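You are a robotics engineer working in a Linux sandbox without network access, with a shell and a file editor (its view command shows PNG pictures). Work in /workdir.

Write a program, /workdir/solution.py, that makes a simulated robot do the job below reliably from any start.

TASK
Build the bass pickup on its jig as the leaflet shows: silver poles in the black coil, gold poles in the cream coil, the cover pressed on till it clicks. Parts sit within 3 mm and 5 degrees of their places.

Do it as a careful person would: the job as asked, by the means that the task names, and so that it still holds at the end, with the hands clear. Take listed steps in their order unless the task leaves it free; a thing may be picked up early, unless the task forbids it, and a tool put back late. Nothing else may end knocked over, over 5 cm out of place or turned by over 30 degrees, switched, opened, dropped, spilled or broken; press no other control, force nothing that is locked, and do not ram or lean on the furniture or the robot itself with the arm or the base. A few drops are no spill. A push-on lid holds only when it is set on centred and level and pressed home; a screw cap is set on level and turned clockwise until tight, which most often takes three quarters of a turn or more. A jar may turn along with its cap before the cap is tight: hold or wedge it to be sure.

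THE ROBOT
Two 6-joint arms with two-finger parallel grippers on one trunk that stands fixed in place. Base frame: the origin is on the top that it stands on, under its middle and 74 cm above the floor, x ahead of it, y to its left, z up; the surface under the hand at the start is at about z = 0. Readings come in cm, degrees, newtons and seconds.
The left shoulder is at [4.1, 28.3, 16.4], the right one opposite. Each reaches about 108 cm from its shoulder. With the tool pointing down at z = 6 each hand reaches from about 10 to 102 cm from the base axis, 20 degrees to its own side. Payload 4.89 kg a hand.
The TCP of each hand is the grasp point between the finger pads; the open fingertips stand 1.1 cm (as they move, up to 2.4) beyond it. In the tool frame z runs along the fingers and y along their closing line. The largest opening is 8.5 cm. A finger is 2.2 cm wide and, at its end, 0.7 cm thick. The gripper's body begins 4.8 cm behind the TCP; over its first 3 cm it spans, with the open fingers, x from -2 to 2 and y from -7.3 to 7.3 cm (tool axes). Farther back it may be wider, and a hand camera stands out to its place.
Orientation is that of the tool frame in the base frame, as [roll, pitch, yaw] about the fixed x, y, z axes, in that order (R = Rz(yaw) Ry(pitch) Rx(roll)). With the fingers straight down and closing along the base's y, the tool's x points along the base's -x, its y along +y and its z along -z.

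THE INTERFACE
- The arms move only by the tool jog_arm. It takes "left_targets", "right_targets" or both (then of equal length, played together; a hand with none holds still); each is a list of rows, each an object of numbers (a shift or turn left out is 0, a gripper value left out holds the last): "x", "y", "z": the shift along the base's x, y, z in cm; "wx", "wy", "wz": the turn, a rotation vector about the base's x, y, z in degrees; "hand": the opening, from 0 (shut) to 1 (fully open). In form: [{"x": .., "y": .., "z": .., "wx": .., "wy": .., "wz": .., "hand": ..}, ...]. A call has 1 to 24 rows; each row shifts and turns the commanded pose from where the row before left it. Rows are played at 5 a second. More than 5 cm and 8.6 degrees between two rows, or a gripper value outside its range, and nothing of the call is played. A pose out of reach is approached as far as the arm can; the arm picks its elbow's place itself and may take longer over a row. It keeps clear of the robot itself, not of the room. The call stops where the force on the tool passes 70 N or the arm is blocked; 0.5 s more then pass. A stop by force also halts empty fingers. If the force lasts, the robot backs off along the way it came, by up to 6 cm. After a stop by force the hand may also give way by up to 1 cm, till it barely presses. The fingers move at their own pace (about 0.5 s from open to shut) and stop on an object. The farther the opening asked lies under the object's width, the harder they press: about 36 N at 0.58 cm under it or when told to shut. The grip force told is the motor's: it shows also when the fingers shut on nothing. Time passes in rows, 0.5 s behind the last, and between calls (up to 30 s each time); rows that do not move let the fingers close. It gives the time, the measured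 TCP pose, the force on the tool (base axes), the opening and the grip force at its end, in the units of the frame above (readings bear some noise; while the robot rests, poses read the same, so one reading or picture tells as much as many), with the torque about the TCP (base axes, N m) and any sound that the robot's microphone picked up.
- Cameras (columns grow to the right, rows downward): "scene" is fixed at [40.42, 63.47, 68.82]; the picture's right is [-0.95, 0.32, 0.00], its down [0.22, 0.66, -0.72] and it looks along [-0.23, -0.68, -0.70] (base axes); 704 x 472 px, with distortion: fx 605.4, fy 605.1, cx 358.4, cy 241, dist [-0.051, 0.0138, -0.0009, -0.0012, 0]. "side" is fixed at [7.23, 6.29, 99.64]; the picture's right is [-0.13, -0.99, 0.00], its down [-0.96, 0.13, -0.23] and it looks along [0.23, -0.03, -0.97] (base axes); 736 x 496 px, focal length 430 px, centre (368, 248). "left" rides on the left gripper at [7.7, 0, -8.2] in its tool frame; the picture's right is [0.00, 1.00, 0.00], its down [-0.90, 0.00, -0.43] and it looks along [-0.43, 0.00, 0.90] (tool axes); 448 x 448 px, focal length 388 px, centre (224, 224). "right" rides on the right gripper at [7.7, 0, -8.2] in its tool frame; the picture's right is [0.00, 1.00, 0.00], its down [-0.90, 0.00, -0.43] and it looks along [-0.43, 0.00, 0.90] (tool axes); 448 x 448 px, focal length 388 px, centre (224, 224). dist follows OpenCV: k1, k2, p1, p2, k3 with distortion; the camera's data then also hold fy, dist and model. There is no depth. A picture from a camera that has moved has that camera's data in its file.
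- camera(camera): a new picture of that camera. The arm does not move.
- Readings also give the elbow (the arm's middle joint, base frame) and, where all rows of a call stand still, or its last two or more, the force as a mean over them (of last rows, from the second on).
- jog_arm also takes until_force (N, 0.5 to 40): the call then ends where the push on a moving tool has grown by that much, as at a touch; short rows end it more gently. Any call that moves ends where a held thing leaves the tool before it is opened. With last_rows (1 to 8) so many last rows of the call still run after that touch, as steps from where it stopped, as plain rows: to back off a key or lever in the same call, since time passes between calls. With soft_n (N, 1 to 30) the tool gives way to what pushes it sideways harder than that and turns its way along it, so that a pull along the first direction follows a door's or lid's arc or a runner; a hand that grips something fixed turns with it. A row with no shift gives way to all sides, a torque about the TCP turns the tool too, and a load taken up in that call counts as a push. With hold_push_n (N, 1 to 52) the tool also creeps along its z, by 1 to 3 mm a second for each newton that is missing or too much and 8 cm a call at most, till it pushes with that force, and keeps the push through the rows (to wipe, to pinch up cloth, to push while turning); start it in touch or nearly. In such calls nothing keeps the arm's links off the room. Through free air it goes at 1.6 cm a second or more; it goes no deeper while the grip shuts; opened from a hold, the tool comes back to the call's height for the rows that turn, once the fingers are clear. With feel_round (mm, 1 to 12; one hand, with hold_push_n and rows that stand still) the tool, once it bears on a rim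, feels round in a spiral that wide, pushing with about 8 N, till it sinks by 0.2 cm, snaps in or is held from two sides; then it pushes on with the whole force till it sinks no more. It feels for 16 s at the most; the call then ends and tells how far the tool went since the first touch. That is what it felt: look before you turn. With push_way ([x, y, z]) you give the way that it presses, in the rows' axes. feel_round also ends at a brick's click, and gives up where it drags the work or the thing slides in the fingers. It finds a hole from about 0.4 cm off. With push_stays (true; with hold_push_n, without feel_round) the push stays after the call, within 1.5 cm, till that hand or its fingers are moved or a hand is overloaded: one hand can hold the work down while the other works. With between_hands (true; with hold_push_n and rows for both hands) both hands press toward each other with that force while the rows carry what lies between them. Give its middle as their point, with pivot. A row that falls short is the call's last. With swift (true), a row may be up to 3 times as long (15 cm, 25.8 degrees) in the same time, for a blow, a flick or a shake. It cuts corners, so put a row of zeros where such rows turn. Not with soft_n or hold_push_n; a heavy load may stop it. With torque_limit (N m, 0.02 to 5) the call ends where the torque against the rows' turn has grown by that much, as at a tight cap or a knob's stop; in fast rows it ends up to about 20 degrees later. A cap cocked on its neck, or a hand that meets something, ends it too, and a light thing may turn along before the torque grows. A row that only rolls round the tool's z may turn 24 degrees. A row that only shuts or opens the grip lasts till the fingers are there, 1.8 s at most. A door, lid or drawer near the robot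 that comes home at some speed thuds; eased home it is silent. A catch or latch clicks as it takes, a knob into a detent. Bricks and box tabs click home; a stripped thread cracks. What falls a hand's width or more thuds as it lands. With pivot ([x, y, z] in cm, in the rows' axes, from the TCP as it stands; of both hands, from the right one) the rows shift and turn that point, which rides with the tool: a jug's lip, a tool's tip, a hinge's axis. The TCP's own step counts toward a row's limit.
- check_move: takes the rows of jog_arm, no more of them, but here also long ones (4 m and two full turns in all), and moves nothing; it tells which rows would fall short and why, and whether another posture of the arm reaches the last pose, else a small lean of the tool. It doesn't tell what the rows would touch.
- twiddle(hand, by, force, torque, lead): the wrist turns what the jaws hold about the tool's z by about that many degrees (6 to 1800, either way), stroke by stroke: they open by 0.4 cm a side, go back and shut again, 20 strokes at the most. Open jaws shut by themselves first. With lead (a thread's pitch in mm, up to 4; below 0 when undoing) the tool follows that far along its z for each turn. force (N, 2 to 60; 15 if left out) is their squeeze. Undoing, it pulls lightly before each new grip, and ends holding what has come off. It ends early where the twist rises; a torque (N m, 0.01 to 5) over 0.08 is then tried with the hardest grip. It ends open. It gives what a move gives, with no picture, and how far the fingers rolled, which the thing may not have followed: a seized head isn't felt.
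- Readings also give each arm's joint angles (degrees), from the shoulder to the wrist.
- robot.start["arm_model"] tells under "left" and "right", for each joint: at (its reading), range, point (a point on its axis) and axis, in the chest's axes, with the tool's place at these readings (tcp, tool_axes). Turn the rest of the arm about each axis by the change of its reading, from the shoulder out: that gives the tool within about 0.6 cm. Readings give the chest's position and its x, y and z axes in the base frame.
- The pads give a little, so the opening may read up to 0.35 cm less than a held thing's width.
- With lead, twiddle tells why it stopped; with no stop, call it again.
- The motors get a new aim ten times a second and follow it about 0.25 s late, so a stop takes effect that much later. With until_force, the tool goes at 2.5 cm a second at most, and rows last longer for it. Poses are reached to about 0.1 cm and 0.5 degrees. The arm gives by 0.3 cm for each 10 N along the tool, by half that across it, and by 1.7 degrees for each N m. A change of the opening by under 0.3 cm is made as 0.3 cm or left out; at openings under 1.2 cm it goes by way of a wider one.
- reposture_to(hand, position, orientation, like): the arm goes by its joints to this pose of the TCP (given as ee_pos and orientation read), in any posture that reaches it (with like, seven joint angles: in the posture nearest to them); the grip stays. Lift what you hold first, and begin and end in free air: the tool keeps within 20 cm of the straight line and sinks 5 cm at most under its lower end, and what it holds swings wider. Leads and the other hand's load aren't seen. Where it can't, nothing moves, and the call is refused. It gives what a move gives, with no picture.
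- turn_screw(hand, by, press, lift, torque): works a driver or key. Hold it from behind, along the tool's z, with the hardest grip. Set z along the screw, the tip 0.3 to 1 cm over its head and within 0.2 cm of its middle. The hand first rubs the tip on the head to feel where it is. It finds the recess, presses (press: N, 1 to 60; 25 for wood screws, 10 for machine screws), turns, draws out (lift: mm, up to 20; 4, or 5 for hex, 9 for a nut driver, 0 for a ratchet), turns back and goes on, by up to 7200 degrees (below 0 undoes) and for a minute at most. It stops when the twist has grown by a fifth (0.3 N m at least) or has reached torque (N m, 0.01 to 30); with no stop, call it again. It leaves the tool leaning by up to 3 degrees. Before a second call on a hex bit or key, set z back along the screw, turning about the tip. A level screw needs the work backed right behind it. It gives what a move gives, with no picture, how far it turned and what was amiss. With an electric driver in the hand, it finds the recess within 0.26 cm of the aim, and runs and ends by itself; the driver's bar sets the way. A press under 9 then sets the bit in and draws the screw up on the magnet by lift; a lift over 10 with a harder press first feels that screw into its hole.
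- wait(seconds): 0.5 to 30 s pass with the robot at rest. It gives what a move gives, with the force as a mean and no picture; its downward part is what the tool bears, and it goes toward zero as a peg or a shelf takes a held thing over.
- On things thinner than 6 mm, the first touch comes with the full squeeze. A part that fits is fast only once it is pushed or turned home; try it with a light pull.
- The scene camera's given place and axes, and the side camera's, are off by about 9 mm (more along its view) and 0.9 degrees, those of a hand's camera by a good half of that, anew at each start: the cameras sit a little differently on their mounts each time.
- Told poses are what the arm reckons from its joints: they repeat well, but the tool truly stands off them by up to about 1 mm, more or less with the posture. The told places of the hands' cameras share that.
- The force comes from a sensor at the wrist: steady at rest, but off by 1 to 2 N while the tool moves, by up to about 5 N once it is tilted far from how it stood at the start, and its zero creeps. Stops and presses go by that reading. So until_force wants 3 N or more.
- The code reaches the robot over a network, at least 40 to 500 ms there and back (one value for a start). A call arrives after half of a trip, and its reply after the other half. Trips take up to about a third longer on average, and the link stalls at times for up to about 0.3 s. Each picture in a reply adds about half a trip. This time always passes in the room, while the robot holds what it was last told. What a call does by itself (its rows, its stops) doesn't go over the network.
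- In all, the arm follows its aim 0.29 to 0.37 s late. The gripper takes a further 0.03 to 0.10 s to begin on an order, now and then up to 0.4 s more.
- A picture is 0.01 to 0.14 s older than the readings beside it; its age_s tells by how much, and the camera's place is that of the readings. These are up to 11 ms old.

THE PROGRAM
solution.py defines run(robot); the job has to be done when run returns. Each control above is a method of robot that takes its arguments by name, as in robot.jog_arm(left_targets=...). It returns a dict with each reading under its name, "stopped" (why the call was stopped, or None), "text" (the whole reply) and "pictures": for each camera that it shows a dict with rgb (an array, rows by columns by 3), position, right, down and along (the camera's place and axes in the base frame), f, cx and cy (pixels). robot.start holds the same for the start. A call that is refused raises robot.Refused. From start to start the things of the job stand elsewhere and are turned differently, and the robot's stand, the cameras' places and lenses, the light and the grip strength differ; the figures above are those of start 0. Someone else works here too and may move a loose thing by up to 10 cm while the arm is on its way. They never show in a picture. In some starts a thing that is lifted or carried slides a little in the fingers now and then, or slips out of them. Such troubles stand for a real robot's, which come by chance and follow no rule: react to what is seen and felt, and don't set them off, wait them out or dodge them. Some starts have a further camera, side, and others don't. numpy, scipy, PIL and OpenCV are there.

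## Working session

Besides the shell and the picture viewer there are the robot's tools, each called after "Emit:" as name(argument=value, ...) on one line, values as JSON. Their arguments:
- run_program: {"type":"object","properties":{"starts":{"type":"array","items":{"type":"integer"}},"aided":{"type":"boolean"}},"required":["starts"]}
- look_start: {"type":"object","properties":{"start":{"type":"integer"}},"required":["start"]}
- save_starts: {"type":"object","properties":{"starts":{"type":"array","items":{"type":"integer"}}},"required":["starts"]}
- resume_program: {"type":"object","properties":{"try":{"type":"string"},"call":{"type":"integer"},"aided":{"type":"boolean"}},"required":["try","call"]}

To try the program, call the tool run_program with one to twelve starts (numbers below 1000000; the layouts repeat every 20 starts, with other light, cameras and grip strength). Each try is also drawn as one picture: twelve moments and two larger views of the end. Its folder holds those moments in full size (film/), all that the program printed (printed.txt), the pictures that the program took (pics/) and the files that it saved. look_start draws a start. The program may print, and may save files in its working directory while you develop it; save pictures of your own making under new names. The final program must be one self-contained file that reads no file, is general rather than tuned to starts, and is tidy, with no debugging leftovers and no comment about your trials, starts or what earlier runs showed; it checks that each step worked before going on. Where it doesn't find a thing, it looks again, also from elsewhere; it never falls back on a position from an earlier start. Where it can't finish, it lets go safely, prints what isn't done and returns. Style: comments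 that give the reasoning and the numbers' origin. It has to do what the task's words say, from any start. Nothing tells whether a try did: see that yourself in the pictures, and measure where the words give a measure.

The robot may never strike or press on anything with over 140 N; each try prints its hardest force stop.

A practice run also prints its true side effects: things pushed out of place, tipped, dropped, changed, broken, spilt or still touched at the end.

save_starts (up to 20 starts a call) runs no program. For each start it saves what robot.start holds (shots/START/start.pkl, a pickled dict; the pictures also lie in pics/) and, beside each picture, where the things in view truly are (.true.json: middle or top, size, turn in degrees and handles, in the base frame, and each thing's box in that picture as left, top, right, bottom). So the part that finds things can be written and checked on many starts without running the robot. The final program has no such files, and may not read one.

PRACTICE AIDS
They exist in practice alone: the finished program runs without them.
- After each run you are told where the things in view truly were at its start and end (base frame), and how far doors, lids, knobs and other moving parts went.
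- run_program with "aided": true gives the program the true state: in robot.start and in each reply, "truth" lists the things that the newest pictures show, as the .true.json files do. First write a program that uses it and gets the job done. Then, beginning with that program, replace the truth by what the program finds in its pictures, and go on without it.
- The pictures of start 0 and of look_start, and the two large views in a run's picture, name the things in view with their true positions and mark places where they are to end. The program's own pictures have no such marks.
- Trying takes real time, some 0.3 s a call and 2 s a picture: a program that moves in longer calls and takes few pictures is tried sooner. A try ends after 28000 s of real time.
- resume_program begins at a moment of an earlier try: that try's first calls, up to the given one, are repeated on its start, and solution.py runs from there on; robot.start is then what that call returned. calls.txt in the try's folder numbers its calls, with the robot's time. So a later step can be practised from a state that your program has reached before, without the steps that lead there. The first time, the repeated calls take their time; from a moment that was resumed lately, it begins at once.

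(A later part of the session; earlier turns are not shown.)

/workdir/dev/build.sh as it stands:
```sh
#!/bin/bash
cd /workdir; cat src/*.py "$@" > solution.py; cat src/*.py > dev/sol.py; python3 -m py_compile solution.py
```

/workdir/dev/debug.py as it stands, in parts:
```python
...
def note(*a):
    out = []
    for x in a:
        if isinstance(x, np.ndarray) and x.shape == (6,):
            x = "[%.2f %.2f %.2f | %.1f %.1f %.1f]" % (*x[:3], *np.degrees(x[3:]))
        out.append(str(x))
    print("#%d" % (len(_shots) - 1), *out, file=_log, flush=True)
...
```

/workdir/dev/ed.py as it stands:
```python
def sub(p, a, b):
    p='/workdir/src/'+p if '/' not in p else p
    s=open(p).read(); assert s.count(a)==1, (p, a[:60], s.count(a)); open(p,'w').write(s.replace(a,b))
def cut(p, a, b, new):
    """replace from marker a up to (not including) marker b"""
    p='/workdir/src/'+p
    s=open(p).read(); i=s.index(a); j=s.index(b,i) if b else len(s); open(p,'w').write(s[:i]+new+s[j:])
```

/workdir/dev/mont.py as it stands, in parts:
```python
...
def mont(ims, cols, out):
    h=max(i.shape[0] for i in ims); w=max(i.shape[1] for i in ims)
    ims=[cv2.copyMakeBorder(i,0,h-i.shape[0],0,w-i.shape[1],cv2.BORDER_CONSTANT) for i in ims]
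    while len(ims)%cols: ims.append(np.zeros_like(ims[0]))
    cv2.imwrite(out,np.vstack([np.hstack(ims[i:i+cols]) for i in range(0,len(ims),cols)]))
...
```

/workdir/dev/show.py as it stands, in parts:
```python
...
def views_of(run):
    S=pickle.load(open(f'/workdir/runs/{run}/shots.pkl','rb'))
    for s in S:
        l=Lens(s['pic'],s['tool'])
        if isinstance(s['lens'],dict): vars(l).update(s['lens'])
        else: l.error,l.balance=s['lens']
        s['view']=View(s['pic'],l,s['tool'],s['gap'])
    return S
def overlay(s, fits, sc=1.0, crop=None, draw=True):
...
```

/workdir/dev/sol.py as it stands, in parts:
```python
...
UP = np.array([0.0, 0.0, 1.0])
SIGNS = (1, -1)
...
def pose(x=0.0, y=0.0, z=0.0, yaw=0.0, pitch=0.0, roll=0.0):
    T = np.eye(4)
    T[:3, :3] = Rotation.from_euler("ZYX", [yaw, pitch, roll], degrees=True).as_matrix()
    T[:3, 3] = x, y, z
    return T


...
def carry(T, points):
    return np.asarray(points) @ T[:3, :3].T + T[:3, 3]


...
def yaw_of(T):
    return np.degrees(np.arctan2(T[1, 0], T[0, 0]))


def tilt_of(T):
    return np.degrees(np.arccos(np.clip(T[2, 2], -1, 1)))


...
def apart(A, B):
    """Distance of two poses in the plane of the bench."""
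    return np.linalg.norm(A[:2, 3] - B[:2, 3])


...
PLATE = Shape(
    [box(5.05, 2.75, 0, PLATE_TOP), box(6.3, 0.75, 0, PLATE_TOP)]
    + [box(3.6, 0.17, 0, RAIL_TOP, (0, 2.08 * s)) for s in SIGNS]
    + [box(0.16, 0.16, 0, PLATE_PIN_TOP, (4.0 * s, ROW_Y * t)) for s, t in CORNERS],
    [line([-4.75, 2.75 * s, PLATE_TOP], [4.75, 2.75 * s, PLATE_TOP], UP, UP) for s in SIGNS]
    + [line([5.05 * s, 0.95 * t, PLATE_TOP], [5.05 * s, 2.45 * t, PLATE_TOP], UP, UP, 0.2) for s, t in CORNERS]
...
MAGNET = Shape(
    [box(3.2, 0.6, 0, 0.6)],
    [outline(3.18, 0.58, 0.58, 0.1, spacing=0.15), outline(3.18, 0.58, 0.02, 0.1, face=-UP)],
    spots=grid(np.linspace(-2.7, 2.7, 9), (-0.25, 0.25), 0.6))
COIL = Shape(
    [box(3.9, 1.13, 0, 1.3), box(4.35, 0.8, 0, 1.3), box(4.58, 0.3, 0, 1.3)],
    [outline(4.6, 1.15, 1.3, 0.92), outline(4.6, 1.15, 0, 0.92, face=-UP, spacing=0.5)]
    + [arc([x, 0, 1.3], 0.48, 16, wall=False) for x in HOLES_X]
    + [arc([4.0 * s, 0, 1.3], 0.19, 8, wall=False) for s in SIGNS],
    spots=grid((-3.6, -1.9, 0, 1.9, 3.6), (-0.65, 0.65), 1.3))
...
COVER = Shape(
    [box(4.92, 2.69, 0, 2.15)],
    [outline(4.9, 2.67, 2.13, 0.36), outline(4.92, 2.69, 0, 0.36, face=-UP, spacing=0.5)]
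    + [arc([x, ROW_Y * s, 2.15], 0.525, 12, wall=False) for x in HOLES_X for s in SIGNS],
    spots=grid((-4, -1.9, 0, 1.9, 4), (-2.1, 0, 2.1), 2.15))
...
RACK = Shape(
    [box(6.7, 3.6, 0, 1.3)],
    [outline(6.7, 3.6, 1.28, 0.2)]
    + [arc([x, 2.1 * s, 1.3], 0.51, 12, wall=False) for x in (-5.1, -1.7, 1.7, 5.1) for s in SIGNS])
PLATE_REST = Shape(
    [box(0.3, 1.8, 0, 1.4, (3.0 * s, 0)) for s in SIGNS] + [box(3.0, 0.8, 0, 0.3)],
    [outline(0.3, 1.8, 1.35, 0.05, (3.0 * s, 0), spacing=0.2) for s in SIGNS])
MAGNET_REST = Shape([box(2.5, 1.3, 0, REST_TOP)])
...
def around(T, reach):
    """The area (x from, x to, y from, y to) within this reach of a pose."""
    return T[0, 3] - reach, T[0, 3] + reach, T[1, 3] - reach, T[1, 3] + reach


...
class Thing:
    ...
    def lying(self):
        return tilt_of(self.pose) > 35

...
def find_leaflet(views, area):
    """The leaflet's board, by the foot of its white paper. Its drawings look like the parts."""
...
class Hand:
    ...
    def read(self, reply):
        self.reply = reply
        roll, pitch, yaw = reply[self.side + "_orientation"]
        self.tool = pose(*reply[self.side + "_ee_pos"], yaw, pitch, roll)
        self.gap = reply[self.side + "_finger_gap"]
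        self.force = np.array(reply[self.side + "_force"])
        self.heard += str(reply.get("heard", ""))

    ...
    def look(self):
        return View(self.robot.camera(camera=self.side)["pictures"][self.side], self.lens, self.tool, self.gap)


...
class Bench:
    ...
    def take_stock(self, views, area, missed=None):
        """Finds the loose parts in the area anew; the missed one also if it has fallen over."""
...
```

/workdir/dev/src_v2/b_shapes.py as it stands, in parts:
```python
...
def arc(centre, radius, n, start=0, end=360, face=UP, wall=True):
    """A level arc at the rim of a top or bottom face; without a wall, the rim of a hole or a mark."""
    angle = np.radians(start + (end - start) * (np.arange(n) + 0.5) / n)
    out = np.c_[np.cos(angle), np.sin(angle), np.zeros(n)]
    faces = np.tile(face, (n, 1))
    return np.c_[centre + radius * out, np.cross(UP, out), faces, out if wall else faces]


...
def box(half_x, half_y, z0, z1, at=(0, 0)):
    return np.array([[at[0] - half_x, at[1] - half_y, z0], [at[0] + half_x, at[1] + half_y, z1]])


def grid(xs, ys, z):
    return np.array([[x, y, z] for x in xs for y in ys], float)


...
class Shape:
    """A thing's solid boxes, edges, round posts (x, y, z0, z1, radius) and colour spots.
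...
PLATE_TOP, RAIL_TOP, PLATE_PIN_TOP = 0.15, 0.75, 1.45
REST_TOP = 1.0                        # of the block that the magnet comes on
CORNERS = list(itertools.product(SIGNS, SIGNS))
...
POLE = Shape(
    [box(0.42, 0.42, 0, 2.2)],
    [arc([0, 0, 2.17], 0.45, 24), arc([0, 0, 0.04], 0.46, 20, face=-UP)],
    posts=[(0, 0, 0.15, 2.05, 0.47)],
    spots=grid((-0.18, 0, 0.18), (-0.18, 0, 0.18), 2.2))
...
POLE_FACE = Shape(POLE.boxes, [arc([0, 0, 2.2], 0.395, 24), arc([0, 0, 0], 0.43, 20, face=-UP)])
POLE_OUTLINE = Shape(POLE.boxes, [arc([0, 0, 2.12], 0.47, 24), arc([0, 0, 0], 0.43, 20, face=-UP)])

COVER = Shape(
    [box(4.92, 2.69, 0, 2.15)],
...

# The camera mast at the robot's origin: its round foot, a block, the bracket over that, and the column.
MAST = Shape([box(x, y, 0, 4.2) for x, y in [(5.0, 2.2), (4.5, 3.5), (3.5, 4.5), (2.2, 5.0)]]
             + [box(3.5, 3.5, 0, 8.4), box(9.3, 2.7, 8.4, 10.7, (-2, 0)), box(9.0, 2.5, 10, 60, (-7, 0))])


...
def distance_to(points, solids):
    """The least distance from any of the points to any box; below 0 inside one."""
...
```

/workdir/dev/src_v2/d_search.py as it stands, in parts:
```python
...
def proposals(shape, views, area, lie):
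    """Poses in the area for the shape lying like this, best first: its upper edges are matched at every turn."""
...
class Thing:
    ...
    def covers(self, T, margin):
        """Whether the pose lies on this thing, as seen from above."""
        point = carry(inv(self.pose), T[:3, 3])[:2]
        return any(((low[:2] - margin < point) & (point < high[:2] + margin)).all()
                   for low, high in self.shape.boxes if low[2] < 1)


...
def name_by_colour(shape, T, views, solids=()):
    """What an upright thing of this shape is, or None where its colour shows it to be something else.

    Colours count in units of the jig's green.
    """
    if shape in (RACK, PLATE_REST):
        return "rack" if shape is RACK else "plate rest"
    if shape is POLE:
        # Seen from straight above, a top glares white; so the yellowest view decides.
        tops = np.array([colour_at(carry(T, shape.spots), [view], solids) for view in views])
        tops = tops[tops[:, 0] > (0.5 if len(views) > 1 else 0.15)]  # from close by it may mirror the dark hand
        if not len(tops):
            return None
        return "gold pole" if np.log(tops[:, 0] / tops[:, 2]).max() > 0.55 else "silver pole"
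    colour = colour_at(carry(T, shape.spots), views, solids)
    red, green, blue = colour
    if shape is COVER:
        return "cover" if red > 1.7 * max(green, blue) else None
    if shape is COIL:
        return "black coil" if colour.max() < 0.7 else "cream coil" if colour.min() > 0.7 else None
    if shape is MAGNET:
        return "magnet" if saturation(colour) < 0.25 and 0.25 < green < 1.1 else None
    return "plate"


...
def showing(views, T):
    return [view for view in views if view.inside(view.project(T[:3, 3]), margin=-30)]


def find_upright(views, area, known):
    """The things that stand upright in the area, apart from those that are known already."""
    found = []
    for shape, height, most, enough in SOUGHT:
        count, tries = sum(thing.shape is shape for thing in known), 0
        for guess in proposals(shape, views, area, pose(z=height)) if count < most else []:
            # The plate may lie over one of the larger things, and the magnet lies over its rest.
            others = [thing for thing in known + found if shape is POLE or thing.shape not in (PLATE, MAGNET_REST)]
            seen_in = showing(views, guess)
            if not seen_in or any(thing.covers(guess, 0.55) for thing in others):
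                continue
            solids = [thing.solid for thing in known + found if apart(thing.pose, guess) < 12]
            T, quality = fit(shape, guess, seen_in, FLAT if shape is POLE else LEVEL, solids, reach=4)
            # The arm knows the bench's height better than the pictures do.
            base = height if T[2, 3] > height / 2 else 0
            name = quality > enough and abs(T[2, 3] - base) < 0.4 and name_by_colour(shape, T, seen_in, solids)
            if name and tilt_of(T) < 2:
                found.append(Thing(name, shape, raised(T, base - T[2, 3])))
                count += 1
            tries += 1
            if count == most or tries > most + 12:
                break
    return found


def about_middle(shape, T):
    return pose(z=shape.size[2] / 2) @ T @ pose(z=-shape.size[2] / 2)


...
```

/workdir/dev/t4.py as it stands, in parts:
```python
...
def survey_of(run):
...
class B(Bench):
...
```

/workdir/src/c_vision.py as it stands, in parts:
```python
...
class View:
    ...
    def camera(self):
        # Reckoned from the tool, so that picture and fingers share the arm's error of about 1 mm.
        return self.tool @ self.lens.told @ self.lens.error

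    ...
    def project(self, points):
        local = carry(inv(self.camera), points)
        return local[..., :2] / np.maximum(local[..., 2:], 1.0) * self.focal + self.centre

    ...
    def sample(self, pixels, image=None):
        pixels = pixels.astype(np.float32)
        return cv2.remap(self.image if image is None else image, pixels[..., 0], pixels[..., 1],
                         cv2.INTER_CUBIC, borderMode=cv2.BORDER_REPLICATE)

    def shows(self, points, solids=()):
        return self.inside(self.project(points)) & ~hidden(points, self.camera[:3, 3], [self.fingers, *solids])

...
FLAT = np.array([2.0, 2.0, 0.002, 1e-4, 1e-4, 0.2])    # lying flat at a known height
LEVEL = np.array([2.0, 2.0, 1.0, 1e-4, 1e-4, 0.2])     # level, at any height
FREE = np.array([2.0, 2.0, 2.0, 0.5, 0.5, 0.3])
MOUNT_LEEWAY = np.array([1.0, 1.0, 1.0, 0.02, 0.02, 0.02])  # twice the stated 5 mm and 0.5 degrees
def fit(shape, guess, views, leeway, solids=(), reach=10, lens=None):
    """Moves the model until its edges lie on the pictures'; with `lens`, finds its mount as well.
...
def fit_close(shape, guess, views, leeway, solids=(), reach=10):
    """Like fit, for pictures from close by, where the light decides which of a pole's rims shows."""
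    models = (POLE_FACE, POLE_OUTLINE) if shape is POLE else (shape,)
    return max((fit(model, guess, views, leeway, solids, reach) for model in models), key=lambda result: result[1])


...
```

View /workdir/view/a.png

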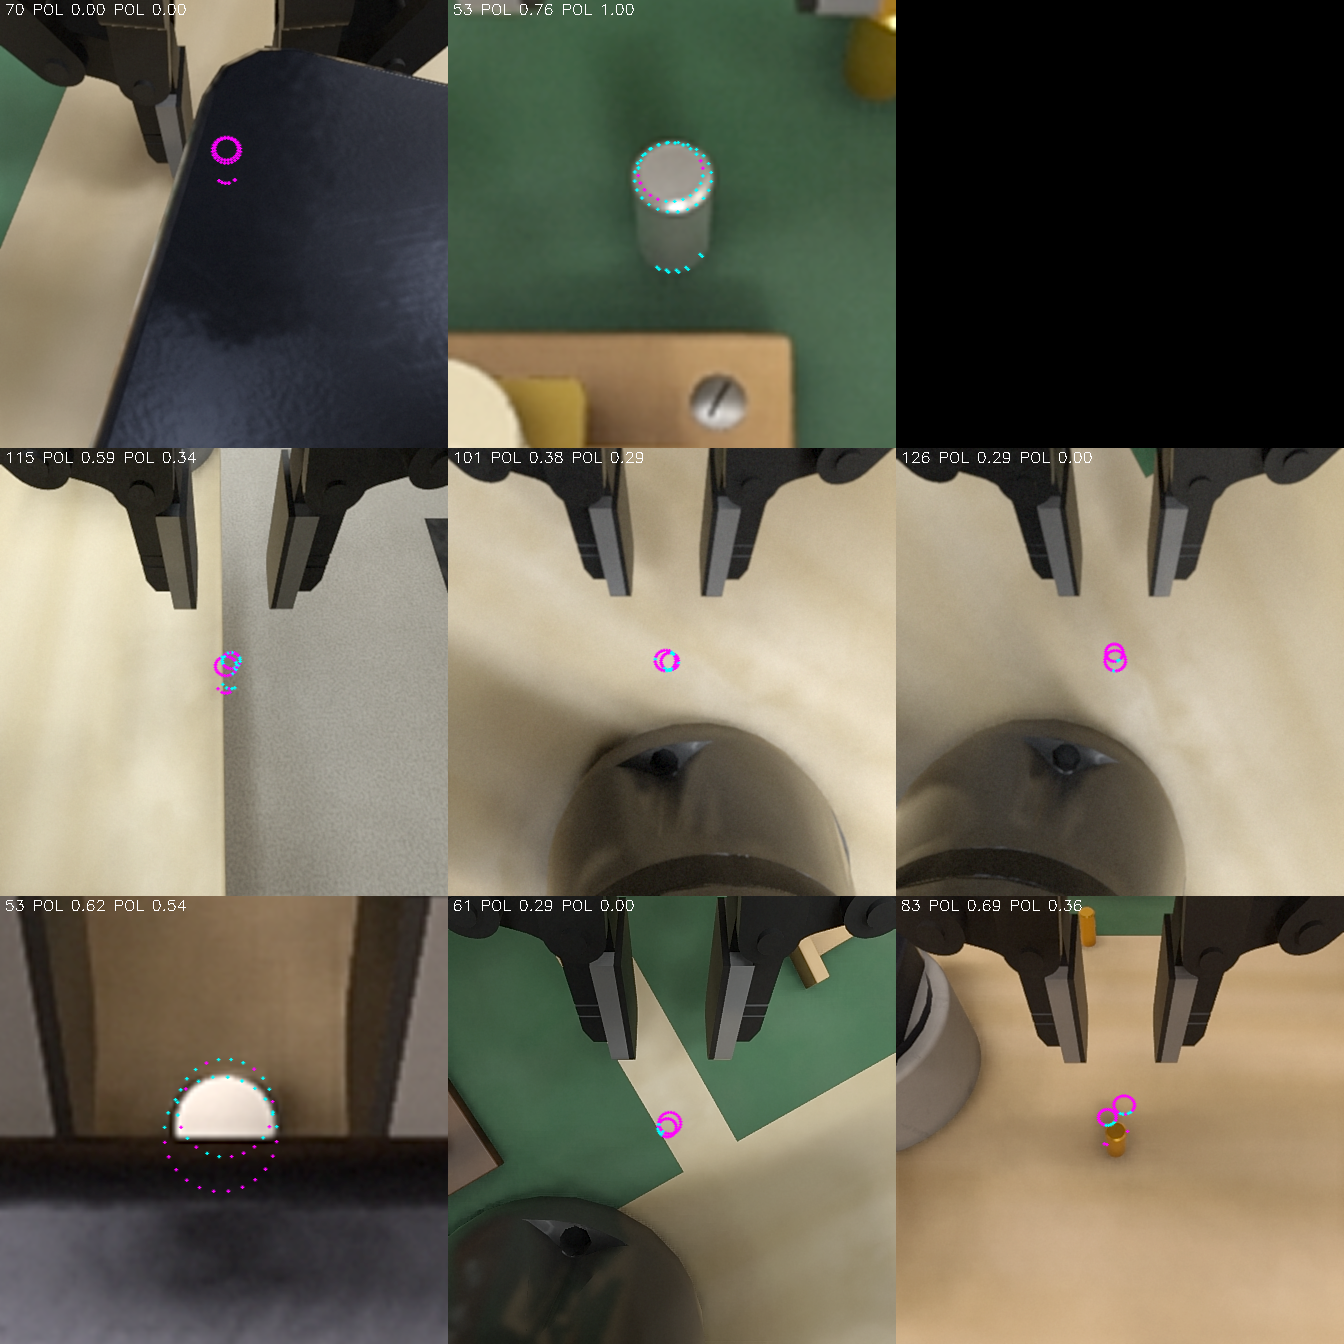

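```bash
cd /workdir; python3 - <<'E'
import sys; sys.path.insert(0,'dev')
from ed import *
# ---- shapes
sub('b_shapes.py','''# The camera mast at the robot's origin: its round foot, a block, the bracket over that, and the column.
MAST = Shape([box(x, y, 0, 4.2) for x, y in [(5.0, 2.2), (4.5, 3.5), (3.5, 4.5), (2.2, 5.0)]]
             + [box(3.5, 3.5, 0, 8.4), box(9.3, 2.7, 8.4, 10.7, (-2, 0)), box(9.0, 2.5, 10, 60, (-7, 0))])
''','''# The camera mast at the robot's origin: its round foot, a block, the bracket over that, and the column.
MAST = Shape(drum(5.0, 4.2) + [box(3.5, 3.5, 0, 8.4), box(9.3, 2.7, 8.4, 10.7, (-2, 0)), box(9.0, 2.5, 10, 60, (-7, 0))])
ARM_BASE = Shape(drum(7.5, 22))
''')
sub('b_shapes.py','''def grid(xs, ys, z):''','''def drum(radius, height):
    return [box(radius * x, radius * y, 0, height) for x, y in [(1, 0.44), (0.9, 0.7), (0.7, 0.9), (0.44, 1)]]


def grid(xs, ys, z):''')
# ---- vision
sub('c_vision.py','''LEVEL = np.array([2.0, 2.0, 1.0, 1e-4, 1e-4, 0.2])     # level, at any height
''','''ROLLED = np.array([2.0, 0.002, 2.0, 1e-4, 0.2, 1e-4])  # the same for a pole on its side, whose y is up
LEVEL = np.array([2.0, 2.0, 1.0, 1e-4, 1e-4, 0.2])     # level, at any height
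''')
sub('c_vision.py','''    """Like fit, for pictures from close by, where the light decides which of a pole's rims shows."""
    models = (POLE_FACE, POLE_OUTLINE) if shape is POLE else (shape,)
''','''    """Like fit, for pictures from close by, where the light decides which of a standing pole's rims shows."""
    models = (POLE_FACE, POLE_OUTLINE) if shape is POLE and tilt_of(guess) < 35 else (shape,)
''')
# ---- search
sub('d_search.py','''        return "gold pole" if np.log(tops[:, 0] / tops[:, 2]).max() > 0.55 else "silver pole"
''','''        # From close by, silver stays under 0.2 and gold over 1.0; the bench's wood lies between.
        warmth = np.log(tops[:, 0] / tops[:, 2]).max()
        return "gold pole" if warmth > 0.7 else "silver pole" if warmth < 0.35 or len(views) > 1 else None
''')
sub('d_search.py','''            if not seen_in or any(thing.covers(guess, 0.55) for thing in others):
                continue
            solids = [thing.solid for thing in known + found if apart(thing.pose, guess) < 12]
''','''            if not seen_in or any(thing.covers(guess, 1.1 if thing.shape is POLE else 0.55) for thing in others):
                continue
            solids = [thing.solid for thing in known + found if apart(thing.pose, guess) < 16]
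''')
sub('d_search.py','''def about_middle(shape, T):''','''def find_lying_poles(views, area, known):
    """The poles that lie on their side on the bench; if there are none, one that lies on top of a thing."""
    x0, x1, y0, y1 = area
    near = [thing for thing in known if x0 - 8 < thing.pose[0, 3] < x1 + 8 and y0 - 8 < thing.pose[1, 3] < y1 + 8]
    tops = {round(thing.pose[2, 3] + high[2], 1) for thing in near for low, high in thing.shape.boxes
            if high[2] < 3 and (high - low)[:2].min() > 2}
    found = []
    for top in [0, *sorted(tops, reverse=True)]:
        for guess in proposals(POLE, views, area, pose(0, 1.1, top + POLE_RADIUS, roll=90)):
            solids = [thing.solid for thing in near + found]
            axis = carry(guess, grid([0], [0], 0) + np.outer([0.4, 1.1, 1.8], UP))
            borne = top == 0 or distance_to(axis[1:2] - POLE_RADIUS * UP, solids) < 0.1
            seen_in = showing(views, guess)
            if seen_in and borne and distance_to(axis, solids) > 0.3:
                T, quality = fit(POLE, guess, seen_in, ROLLED, solids, reach=4)
                note("lying?", top, round(quality, 2), carry(T, [0, 0, 1.1]).round(1), len(seen_in))
                if quality > 0.75:
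                    found.append(Thing("fallen pole", POLE, T))
        if found:
            break
    return found


def about_middle(shape, T):''')
sub('b_shapes.py','''REST_TOP = 1.0  ''','''POLE_RADIUS = 0.475
REST_TOP = 1.0  ''')
E
bash dev/build.sh dev/debug.py; cat dev/t4.py | head -60
```

```text
# offline test of the first survey: t4.py 'glob' [-v]
import sys,glob,os,time; sys.path.insert(0,'/workdir/dev')
os.environ['OMP_NUM_THREADS']='1'; os.environ['OPENBLAS_NUM_THREADS']='1'
from show import *
import multiprocessing as mp
cv2.setNumThreads(1)
np.set_printoptions(precision=2, suppress=True, linewidth=200)
sol.note=lambda *a:None
def survey_of(run):
    S=views_of(run)
    n=int(open(f'/workdir/runs/{run}/notes.txt').readline().split()[0][1:])+1
    S=S[:n]
    wide=[s['view'] for s in S if s['view'].camera[2,3]>24.5]
    truth={}
    for s in S:
        for t in s['truth'] or []: truth[t['name'],round(t['centre'][0]),round(t['centre'][1])]=t
    jig=find_jig([s['view'] for s in S[:4]])
    jig,q=fit(JIG,jig,[s['view'] for s in S],JIG_LEEWAY,reach=6)
    return S,wide,list(truth.values()),jig
class B(Bench):
    def __init__(s,jig): s.tall=[Thing("mast", MAST, pose())]; s.built=[Thing('jig',JIG,jig)]; s.loose=[]
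def one(run):
    S,views,truth,jig=survey_of(run); b=B(jig); t0=time.time()
    b.tall+=filter(None,[find_leaflet(views,(-6,60,-40,40))])
    b.take_stock(views,b.area)
    used=set(); out=[]; Q={}
    for f in b.loose:
        if f.name in('magnet rest','plate rest','rack'): continue
        mid=carry(f.pose,[0,0,f.shape.size[2]/2])
        i=min(range(len(truth)),key=lambda i:np.linalg.norm(np.array(truth[i]['centre'])-mid))
        near=truth[i]; d=np.linalg.norm(np.array(near['centre'])-mid)
        q=agreement(f.shape,f.pose,views,b.solids(f.pose,f))
        if d<.6 and f.name.split()[-1] in near['name']:
            used.add(i); k=f.name.split()[-1]; Q[k]=min(Q.get(k,1),q)
            if f.name.split()[0] not in near['name']: out.append('colour')
            if d>.3: out.append('%s d%.2f'%(f.name,d))
        else: out.append('FALSE(%s %.2f at %s near %s %.1f)'%(f.name,q,mid.round(1),near['name'],d))
    out+=['MISSED(%s %s)'%(t['name'],t['centre']) for i,t in enumerate(truth) if i not in used and any(k in t['name'] for k in('pole piece','coil','bass','bar m','base plate'))]
    out+=['no '+n for n in('rack','plate rest') if not any(t.name==n for t in b.loose)]
    if len(b.tall)<2: out.append('NO LEAFLET')
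    return '%s %dv %.0fs '%(run,len(views),time.time()-t0)+' '.join('%s %.2f'%(k[:3],v) for k,v in sorted(Q.items()))+' '+' '.join(out)
if __name__=='__main__':
    runs=sorted(os.path.basename(p) for pat in sys.argv[1:] for p in glob.glob('/workdir/runs/'+pat))
    with mp.Pool(min(8,os.cpu_count())) as P:
        for r in P.imap(one,runs): print(r)
```

```bash
cd /workdir/dev; cat > t10.py <<'E'
# lying poles: every group of far views, with the known things taken from the truth
from t4 import *
SH={'pole piece':(POLE,1.1),'bar magnet':(MAGNET,.3),'coil':(COIL,.65),'base plate':(PLATE,.8),'bass cover':(COVER,1.1)}
def one(run):
    S,views,truth,jig=survey_of(run); b=B(jig)
    b.tall+=filter(None,[find_leaflet(views,(-6,60,-40,40))])
    b.take_stock(views,b.area)
    fixed=b.tall+b.built+[t for t in b.loose if t.shape in(RACK,PLATE_REST,MAGNET_REST)]+[Thing('b',ARM_BASE,pose(4.1,28.3*s)) for s in SIGNS]
    groups=[]; n0=int(open(f'/workdir/runs/{run}/notes.txt').readline().split()[0][1:])+1
    last=-9
    for i,s in enumerate(S):
        if i>=n0 and s['view'].camera[2,3]>24.5:
            if i!=last+1 or len(groups[-1])==3 and s['side']!=S[last]['side']: groups.append([])
            groups[-1].append(i); last=i
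    out=[]
    for g in [list(range(n0))]+groups[:int(os.environ.get('N',6))]:
        vs=[S[i]['view'] for i in g if S[i]['view'].camera[2,3]>24.5]
        T={}
        for i in g:
            for t in S[i]['truth'] or []: T[t['name'],round(t['centre'][0]),round(t['centre'][1])]=t
        known=list(fixed); lying=[]
        for t in T.values():
            for k,(sh,h) in SH.items():
                if k in t['name']:
                    if sh is POLE and t.get('tilt',0)>45 and t['tilt']<135: lying.append(np.array(t['centre']))
                    else: known.append(Thing(k,sh,pose(*t['centre'][:2],t['centre'][2]-h,t['yaw'])))
        v=vs[0]; c=v.camera[:3,3]+v.camera[:3,2]*(-v.camera[2,3]/v.camera[2,2])
        area=around(pose(*c),14) if len(vs)<=3 else b.area
        log=[]; sol.note=lambda *a:log.append(a); t0=time.time()
        f=find_lying_poles(vs,area,known)
        tr=[(a[2],a[1]) for a in log if any(np.linalg.norm(a[3]-l)<.45 for l in lying)]
        gh=sorted([(float(a[2]),float(a[1]),a[3].tolist(),a[4]) for a in log if not any(np.linalg.norm(a[3]-l)<.45 for l in lying)],reverse=True)
        inside=[l.tolist() for l in lying if area[0]<l[0]<area[1] and area[2]<l[1]<area[3]]
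        if inside or gh and gh[0][0]>.6: out.append('%s #%d %dv %.0fs n%d lying %s true %s ghosts %s'%(run,g[0],len(vs),time.time()-t0,len(log),inside,[(float(a),float(b)) for a,b in tr],[x for x in gh[:3] if x[0]>.6]))
    return '\n'.join(out)
if __name__=='__main__':
    runs=sorted(p.split('/')[-2] for pat in sys.argv[1:] for p in glob.glob('/workdir/runs/'+pat+'/shots.pkl'))
    with mp.Pool(2) as P:
        for r in P.imap(one,runs):
            if r: print(r)
E
time python3 t10.py '013*'
```

```text
013_start1 #0 10v 17s n389 lying [] true [] ghosts [(0.91, 0.0, [-5.3, 21.3, 0.5], 1), (0.91, 0.0, [-5.4, -20.7, 0.5], 1), (0.91, 0.0, [-5.4, -22.9, 0.5], 1)]
013_start11 #0 10v 19s n462 lying [] true [] ghosts [(0.88, 0.0, [-5.4, 15.8, 0.5], 1), (0.85, 0.0, [-5.4, 18.0, 0.5], 1), (0.82, 0.0, [-5.4, 12.3, 0.5], 1)]
013_start12 #0 10v 13s n328 lying [] true [] ghosts [(1.0, 0.0, [38.2, 32.6, 0.5], 2), (0.9, 0.0, [34.1, 32.7, 0.5], 2), (0.86, 0.0, [35.2, 26.1, 0.5], 3)]
013_start13 #0 10v 20s n428 lying [] true [] ghosts [(1.0, 0.0, [41.9, 11.7, 0.5], 6), (0.92, 0.0, [46.2, 11.9, 0.5], 2), (0.91, 0.0, [-5.4, 19.1, 0.5], 1)]
013_start16 #0 10v 17s n412 lying [] true [] ghosts [(0.91, 0.0, [-5.3, -20.9, 0.5], 1), (0.88, 0.0, [35.7, 9.3, 0.5], 6), (0.88, 0.0, [-5.3, -13.1, 0.5], 1)]
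013_start18 #0 10v 47s n575 lying [] true [] ghosts [(0.75, 0.0, [1.8, 19.9, 0.5], 2), (0.73, 1.0, [17.3, 2.1, 1.5], 3), (0.72, 1.4, [5.1, 19.2, 1.9], 3)]
013_start2 #0 10v 42s n588 lying [] true [] ghosts [(0.68, 1.0, [22.3, 4.7, 1.5], 5), (0.68, 1.0, [21.9, 1.3, 1.5], 5), (0.66, 1.3, [22.5, 16.6, 1.8], 5)]
013_start4 #0 10v 19s n419 lying [] true [] ghosts [(0.95, 0.0, [19.0, 10.5, 0.5], 7), (0.94, 0.0, [19.2, 12.7, 0.5], 6), (0.91, 0.0, [-5.2, 22.8, 0.5], 1)]
013_start5 #0 10v 44s n517 lying [] true [] ghosts [(0.67, 0.0, [4.5, -40.2, 0.5], 1), (0.65, 1.0, [22.3, 4.4, 1.5], 5), (0.65, 0.9, [21.9, 2.3, 1.4], 5)]
013_start7 #0 10v 46s n610 lying [] true [] ghosts [(0.69, 1.0, [16.6, 1.6, 1.5], 4), (0.69, 0.0, [42.2, 6.5, 0.5], 5), (0.68, 1.0, [17.2, 1.0, 1.5], 4)]
013_start9 #0 10v 16s n468 lying [] true [] ghosts [(0.91, 0.0, [-5.3, -22.7, 0.5], 1), (0.85, 0.0, [-5.3, -13.3, 0.5], 1), (0.85, 0.0, [-5.3, -18.9, 0.5], 1)]
real	4m52.421s
user	9m8.896s
sys	0m7.129s
```

```bash
cd /workdir; python3 - <<'E'
import sys; sys.path.insert(0,'dev')
from ed import *
sub('d_search.py','''def find_lying_poles(views, area, known):''','''def end_contrast(T, views):
    """How much a lying pole's look differs from what is beyond its ends. A longer thing's edges go on there."""
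    strips = [carry(T, grid(np.linspace(-0.35, 0.35, 5), [0.2], z)) for z in (-0.5, 0.5, 1.7, 2.7)]
    looks = [np.log([view.sample(view.project(strip)[None])[0] + 10 for strip in strips])
             for view in views if view.shows(np.vstack(strips)).all()]
    return np.median([abs(look[::2] - look[1::2]).max(2).mean(1) for look in looks], axis=0).min() if looks else 0


def find_lying_poles(views, area, known):''')
sub('d_search.py','''            if seen_in and borne and distance_to(axis, solids) > 0.3:
                T, quality = fit(POLE, guess, seen_in, ROLLED, solids, reach=4)
                note("lying?", top, round(quality, 2), carry(T, [0, 0, 1.1]).round(1), len(seen_in))
                if quality > 0.75:
''','''            if borne and distance_to(axis, solids) > 0.3 and end_contrast(guess, seen_in) > 0.1:
                T, quality = fit(POLE, guess, seen_in, ROLLED, solids, reach=4)
                note("lying?", top, round(quality, 2), carry(T, [0, 0, 1.1]).round(1), len(seen_in), round(float(end_contrast(T, seen_in)), 2))
                if quality > 0.75 and end_contrast(T, seen_in) > 0.15:
''')
E
bash dev/build.sh dev/debug.py; cd dev; python3 - <<'E'
s=open('t10.py').read()
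s=s.replace("    groups=[];","    S=views_of(run); groups=[];").replace("[list(range(n0))]+groups","groups").replace("a[3].tolist(),a[4])","a[3].tolist(),a[4],a[5])").replace("tr=[(a[2],a[1])","tr=[(a[2],a[5])").replace("if i!=last+1 or len(groups[-1])==3 and s['side']!=S[last]['side']","if i!=last+1")
open('t10.py','w').write(s)
E
time N=4 python3 t10.py '013_start1[138]' 013_start5 012_start3
```

```text
012_start3 #25 3v 1s n16 lying [] true [] ghosts [(0.68, 0.9, [26.6, 4.5, 1.4], 3, 0.06), (0.63, 0.9, [26.7, 3.9, 1.4], 3, 0.07)]
012_start3 #42 3v 3s n64 lying [] true [] ghosts [(0.93, 0.9, [32.2, -0.8, 1.4], 3, 0.08), (0.89, 0.9, [32.2, 0.5, 1.4], 3, 0.08), (0.88, 0.9, [32.2, -1.9, 1.4], 3, 0.08)]
012_start3 #47 3v 3s n78 lying [] true [] ghosts [(0.88, 0.9, [27.3, 1.7, 1.4], 3, 1.41), (0.84, 0.9, [32.1, 0.8, 1.4], 3, 0.12), (0.79, 0.9, [26.7, -7.2, 1.4], 3, 0.06)]
012_start3 #68 1v 0s n31 lying [] true [] ghosts [(1.0, 0.0, [5.3, 4.4, 0.5], 1, 0.0)]
013_start11 #25 3v 1s n23 lying [] true [] ghosts [(0.65, 1.4, [23.5, 16.8, 1.9], 3, 0.1), (0.65, 1.0, [31.1, 15.2, 1.5], 3, 0.17)]
013_start11 #69 3v 0s n3 lying [[10.7, 7.3, 0.5]] true [(0.91, 0.86)] ghosts [(0.63, 0.0, [12.8, -3.3, 0.5], 3, 0.12)]
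013_start11 #74 3v 1s n12 lying [[13.0, -1.8, 0.5]] true [(0.71, 0.84)] ghosts []
013_start11 #81 20v 4s n23 lying [[13.0, -1.8, 0.5]] true [(0.9, 0.65)] ghosts [(0.65, 0.0, [12.5, -37.2, 0.5], 2, 0.16), (0.63, 0.0, [11.5, -37.6, 0.5], 2, 0.13), (0.62, 0.0, [11.9, -36.5, 0.5], 2, 0.22)]
013_start13 #25 3v 3s n51 lying [] true [] ghosts [(0.74, 0.9, [32.4, -1.0, 1.4], 3, 0.06), (0.68, 1.0, [32.4, 6.7, 1.5], 3, 0.15), (0.67, 1.0, [33.3, 1.2, 1.5], 3, 0.03)]
013_start13 #53 3v 4s n93 lying [[40.4, -8.1, 0.5]] true [(0.66, 1.08)] ghosts [(1.0, 1.0, [31.9, 7.0, 1.5], 3, 0.15), (1.0, 1.0, [31.9, 6.3, 1.5], 3, 0.12), (1.0, 0.9, [31.9, 7.1, 1.4], 3, 0.17)]
013_start13 #64 20v 29s n94 lying [[40.4, -8.1, 0.5]] true [(0.6, 0.89)] ghosts [(0.86, 1.0, [27.0, 1.3, 1.5], 8, 0.16), (0.81, 1.0, [27.5, -0.7, 1.5], 8, 0.42), (0.77, 1.0, [32.3, -0.1, 1.5], 8, 0.14)]
013_start18 #25 3v 1s n17 lying [] true [] ghosts [(0.74, 0.9, [21.6, 10.1, 1.4], 3, 0.05), (0.62, 0.9, [24.4, 16.7, 1.4], 3, 0.34)]
013_start18 #45 3v 4s n78 lying [[27.3, -1.3, 0.5]] true [(0.57, 1.19)] ghosts [(0.79, 1.0, [23.4, 13.6, 1.5], 3, 1.02), (0.73, 1.0, [17.2, -0.8, 1.5], 3, 0.25), (0.66, 2.3, [18.1, 8.6, 2.8], 3, 0.24)]
013_start18 #62 3v 0s n11 lying [] true [] ghosts [(0.63, 1.0, [23.7, 18.0, 1.5], 3, 0.61)]
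013_start18 #69 10v 25s n128 lying [[27.3, -1.3, 0.5]] true [(0.62, 0.97)] ghosts [(0.74, 0.9, [22.3, 6.4, 1.4], 5, 0.06), (0.72, 1.3, [16.1, 16.7, 1.8], 3, 0.43), (0.72, 1.0, [16.5, 7.1, 1.5], 4, 0.09)]
013_start5 #25 3v 2s n28 lying [] true [] ghosts [(0.65, 2.3, [26.4, 9.3, 2.8], 3, 0.32), (0.62, 0.9, [28.2, 9.4, 1.4], 3, 0.13), (0.61, 1.0, [28.2, 9.4, 1.5], 3, 0.13)]
013_start5 #71 2v 1s n7 lying [] true [] ghosts [(0.78, 0.9, [21.5, 2.1, 1.4], 2, 0.07), (0.66, 0.0, [9.4, -4.8, 0.5], 2, 0.16)]
real	1m49.998s
user	3m11.221s
sys	0m4.509s
```

```bash
cd /workdir/dev; cat > t11.py <<'E'
from t4 import *
ims=[]
for run,idx,c,yaw in ('013_start13',(53,54,55),(40.4,-8.1),46),('013_start18',(45,46,47),(27.3,-1.3),58),('013_start11',(74,75,76),(13,-1.8),34):
    S=views_of(run); vs=[S[i]['view'] for i in idx]
    P=proposals(POLE,vs,around(pose(*c),4),pose(0,1.1,.475,roll=90))
    print([(carry(T,[0,0,1.1]).round(2).tolist(),round(yaw_of(T))) for T in P[:4]])
    g=min(P,key=lambda T:np.linalg.norm(carry(T,[0,0,1.1])[:2]-c))
    T,q=fit(POLE,g,vs,ROLLED,reach=4); print(q,carry(T,[0,0,1.1]),yaw_of(T))
    for i in idx:
        crop=[*S[i]['view'].project(carry(T,[0,0,1.1])),25]
        ims+=[overlay(S[i],[],.5,crop,False),overlay(S[i],[dict(shape='POLE',T=T,solids=[])],.5,crop)]
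mont(ims,6,'/workdir/view/a.png')
E
python3 t11.py
```

```text
[([40.5, -8.2, 0.48], 48), ([37.3, -10.8, 0.48], 96), ([37.8, -11.9, 0.48], 96), ([43.8, -5.6, 0.48], 100)]
0.6455696202531646 [40.4  -8.14  0.47] 45.97023972671397
[([27.3, -1.4, 0.48], 60), ([30.3, -4.5, 0.48], 80), ([24.1, -3.3, 0.48], 0), ([27.8, -5.2, 0.48], 80)]
0.6751592356687898 [27.24 -1.37  0.47] 58.51406724446299
[([13.1, -1.8, 0.48], 36), ([16.1, -4.4, 0.48], 72), ([14.7, -3.7, 0.48], 60), ([11.9, -4.9, 0.48], 156)]
0.6870748299319728 [13.01 -1.8   0.47] 33.97776549346525
```

View /workdir/view/a.png

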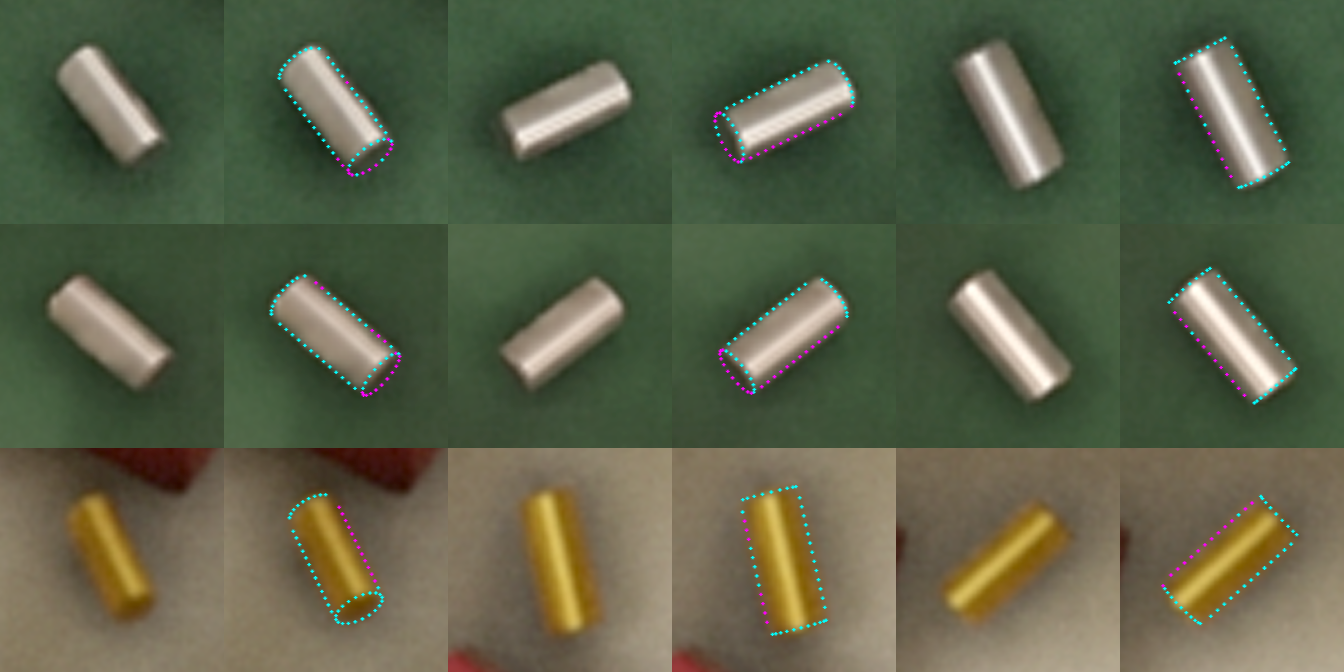

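```bash
cd /workdir; python3 - <<'E'
import sys; sys.path.insert(0,'dev')
from ed import *
sub('b_shapes.py','''COVER = Shape(''','''# Lying with its y up, it shows the upper half of its rims, and its dark flanks make it look thinner.
POLE_SIDE = Shape(POLE.boxes, [arc([0, 0, z], 0.43, 9, 30, 150) for z in (0.03, 2.17)], posts=[(0, 0, 0.2, 2.0, 0.425)])

COVER = Shape(''')
sub('c_vision.py','''    """Like fit, for pictures from close by, where the light decides which of a standing pole's rims shows."""
    models = (POLE_FACE, POLE_OUTLINE) if shape is POLE and tilt_of(guess) < 35 else (shape,)
''','''    """Like fit, for pictures from close by, where the light decides which of a pole's edges show."""
    models = (shape,) if shape is not POLE else (POLE_FACE, POLE_OUTLINE) if tilt_of(guess) < 35 else (POLE, POLE_SIDE)
''')
sub('d_search.py','''end_contrast(guess, seen_in) > 0.1:
                T, quality = fit(POLE, guess''','''end_contrast(guess, seen_in) > 0.15:
                T, quality = fit(POLE_SIDE, guess''')
sub('d_search.py','''proposals(POLE, views, area, pose(0, 1.1,''','''proposals(POLE_SIDE, views, area, pose(0, 1.1,''')
E
bash dev/build.sh dev/debug.py; cd dev; time N=4 python3 t10.py '013_start1[138]' 013_start5 012_start3
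```

```text
012_start3 #25 3v 1s n12 lying [] true [] ghosts [(0.67, 1.4, [41.0, 3.3, 1.9], 3, 0.43), (0.65, 1.4, [27.7, 11.6, 1.9], 3, 0.13), (0.63, 0.9, [33.2, 3.3, 1.4], 3, 0.08)]
012_start3 #42 3v 4s n56 lying [] true [] ghosts [(1.0, 0.9, [32.3, 1.2, 1.4], 3, 0.25), (0.85, 0.9, [27.5, -5.9, 1.4], 3, 0.44), (0.82, 0.9, [32.2, -8.0, 1.4], 3, 0.47)]
012_start3 #47 3v 4s n71 lying [] true [] ghosts [(0.77, 0.9, [32.6, -9.0, 1.4], 3, 0.18), (0.76, 0.9, [26.5, -0.9, 1.4], 3, 0.13), (0.75, 0.9, [26.5, -0.1, 1.4], 3, 0.13)]
012_start3 #68 1v 0s n16 lying [] true [] ghosts [(1.0, 0.0, [5.4, 3.5, 0.5], 1, 0.29), (0.76, 0.0, [-3.8, -4.8, 0.5], 1, 0.27)]
013_start11 #25 3v 1s n14 lying [] true [] ghosts [(0.63, 0.0, [26.2, 34.9, 0.5], 3, 0.17)]
013_start11 #69 3v 0s n2 lying [[10.7, 7.3, 0.5]] true [(0.96, 0.82)] ghosts []
013_start11 #74 3v 0s n3 lying [[13.0, -1.8, 0.5]] true [(0.99, 0.86)] ghosts []
013_start11 #81 20v 5s n12 lying [[13.0, -1.8, 0.5]] true [(0.94, 0.66)] ghosts [(0.78, 0.0, [10.4, -38.4, 0.5], 2, 0.89), (0.62, 0.0, [6.0, -42.5, 0.5], 2, 0.21)]
013_start13 #25 3v 2s n30 lying [] true [] ghosts [(0.71, 0.9, [32.4, -0.1, 1.4], 3, 0.06), (0.7, 2.3, [31.5, 9.1, 2.8], 3, 0.34), (0.68, 1.0, [32.4, 8.8, 1.5], 3, 0.31)]
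013_start13 #53 3v 0s n2 lying [[40.4, -8.1, 0.5]] true [(0.97, 1.07)] ghosts []
013_start13 #64 20v 4s n14 lying [[40.4, -8.1, 0.5]] true [(0.78, 0.85)] ghosts [(0.68, 0.0, [10.5, -38.1, 0.5], 3, 0.54)]
013_start18 #25 3v 1s n7 lying [] true [] ghosts [(0.69, 1.0, [23.8, 10.0, 1.5], 3, 0.57), (0.69, 0.0, [42.2, 21.8, 0.5], 3, 0.26), (0.62, 0.9, [23.8, 10.0, 1.4], 3, 0.8)]
013_start18 #45 3v 0s n3 lying [[27.3, -1.3, 0.5]] true [(0.98, 1.14)] ghosts []
013_start18 #62 3v 0s n5 lying [] true [] ghosts [(0.61, 0.0, [16.2, 39.9, 0.5], 3, 0.38)]
013_start18 #69 10v 3s n19 lying [[27.3, -1.3, 0.5]] true [(0.81, 0.97)] ghosts []
013_start5 #25 3v 1s n5 lying [] true [] ghosts [(0.8, 2.3, [26.4, 9.3, 2.8], 3, 0.32), (0.7, 0.0, [48.0, 18.1, 0.5], 3, 0.23)]
013_start5 #71 2v 1s n6 lying [] true [] ghosts [(0.76, 0.9, [21.5, 6.6, 1.4], 2, 0.17)]
real	1m25.868s
user	2m22.866s
sys	0m3.823s
```

```bash
cd /workdir; python3 - <<'E'
import glob,collections,numpy as np
D=collections.defaultdict(list);C=collections.defaultdict(list)
for p in glob.glob('runs/01[23]_*/notes.txt'):
    if '013_start0' in p: continue
    prev=None
    for l in open(p):
        w=l.split()
        if w[1]=='=====': name=w[-1]+(w[2] if w[-1]=='coil' else '')
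        if w[1]=='set': D[name].append(float(w[2]))
        if w[1]=='close':
            q=[x for x in w if x.replace('.','').isdigit()][0]; C[name,prev=='close'].append(float(q))
        prev=w[1]
for k,v in D.items(): print(k,len(v),np.sort(v)[:3],np.sort(v)[-6:])
for k,v in sorted(C.items()): print(k,len(v),np.sort(v)[:12])
E
```

```text
plate 22 [-0.07 -0.05 -0.03] [0.03 0.04 0.05 0.05 0.05 0.06]
magnet 22 [-0.09 -0.09 -0.07] [0.05 0.06 0.07 0.08 0.13 0.19]
coilblack 21 [-0.12 -0.06 -0.05] [0.04 0.07 0.07 0.08 0.11 0.52]
coilcream 21 [-0.15 -0.13 -0.1 ] [0.   0.   0.   0.01 0.02 0.75]
pole 170 [-0.15 -0.13 -0.13] [1.62 1.63 1.75 1.76 1.77 1.8 ]
cover 15 [0.05 0.08 0.1 ] [0.15 0.18 0.22 1.58 1.7  1.85]
('coilblack', False) 21 [0.87 0.87 0.91 0.91 0.92 0.94 0.94 0.95 0.95 0.96 0.96 0.97]
('coilblack', True) 21 [0.71 0.77 0.84 0.85 0.85 0.87 0.87 0.87 0.88 0.9  0.9  0.91]
('coilcream', False) 23 [0.88 0.91 0.95 0.96 0.97 0.98 0.98 0.98 0.98 0.99 0.99 0.99]
('coilcream', True) 23 [0.87 0.9  0.93 0.93 0.93 0.94 0.94 0.94 0.95 0.95 0.95 0.95]
('cover', False) 31 [0.   0.   0.   0.   0.01 0.08 0.14 0.17 0.19 0.26 0.32 0.53]
('cover', True) 20 [0.1  0.23 0.25 0.42 0.62 0.7  0.71 0.76 0.76 0.77 0.79 0.83]
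('magnet', False) 23 [0.84 0.89 0.89 0.91 0.91 0.93 0.94 0.94 0.97 0.97 0.98 0.98]
('magnet', True) 23 [0.79 0.81 0.86 0.87 0.87 0.87 0.88 0.88 0.9  0.92 0.93 0.93]
('plate', False) 23 [0.14 0.97 0.97 0.97 0.97 0.98 0.98 0.98 0.99 0.99 0.99 0.99]
('plate', True) 22 [0.88 0.91 0.92 0.93 0.94 0.94 0.95 0.95 0.95 0.95 0.96 0.96]
('pole', False) 196 [0.   0.17 0.17 0.29 0.29 0.29 0.38 0.4  0.42 0.42 0.5  0.53]
('pole', True) 167 [0.   0.33 0.62 0.62 0.63 0.79 0.79 0.83 0.83 0.87 0.87 0.9 ]
```

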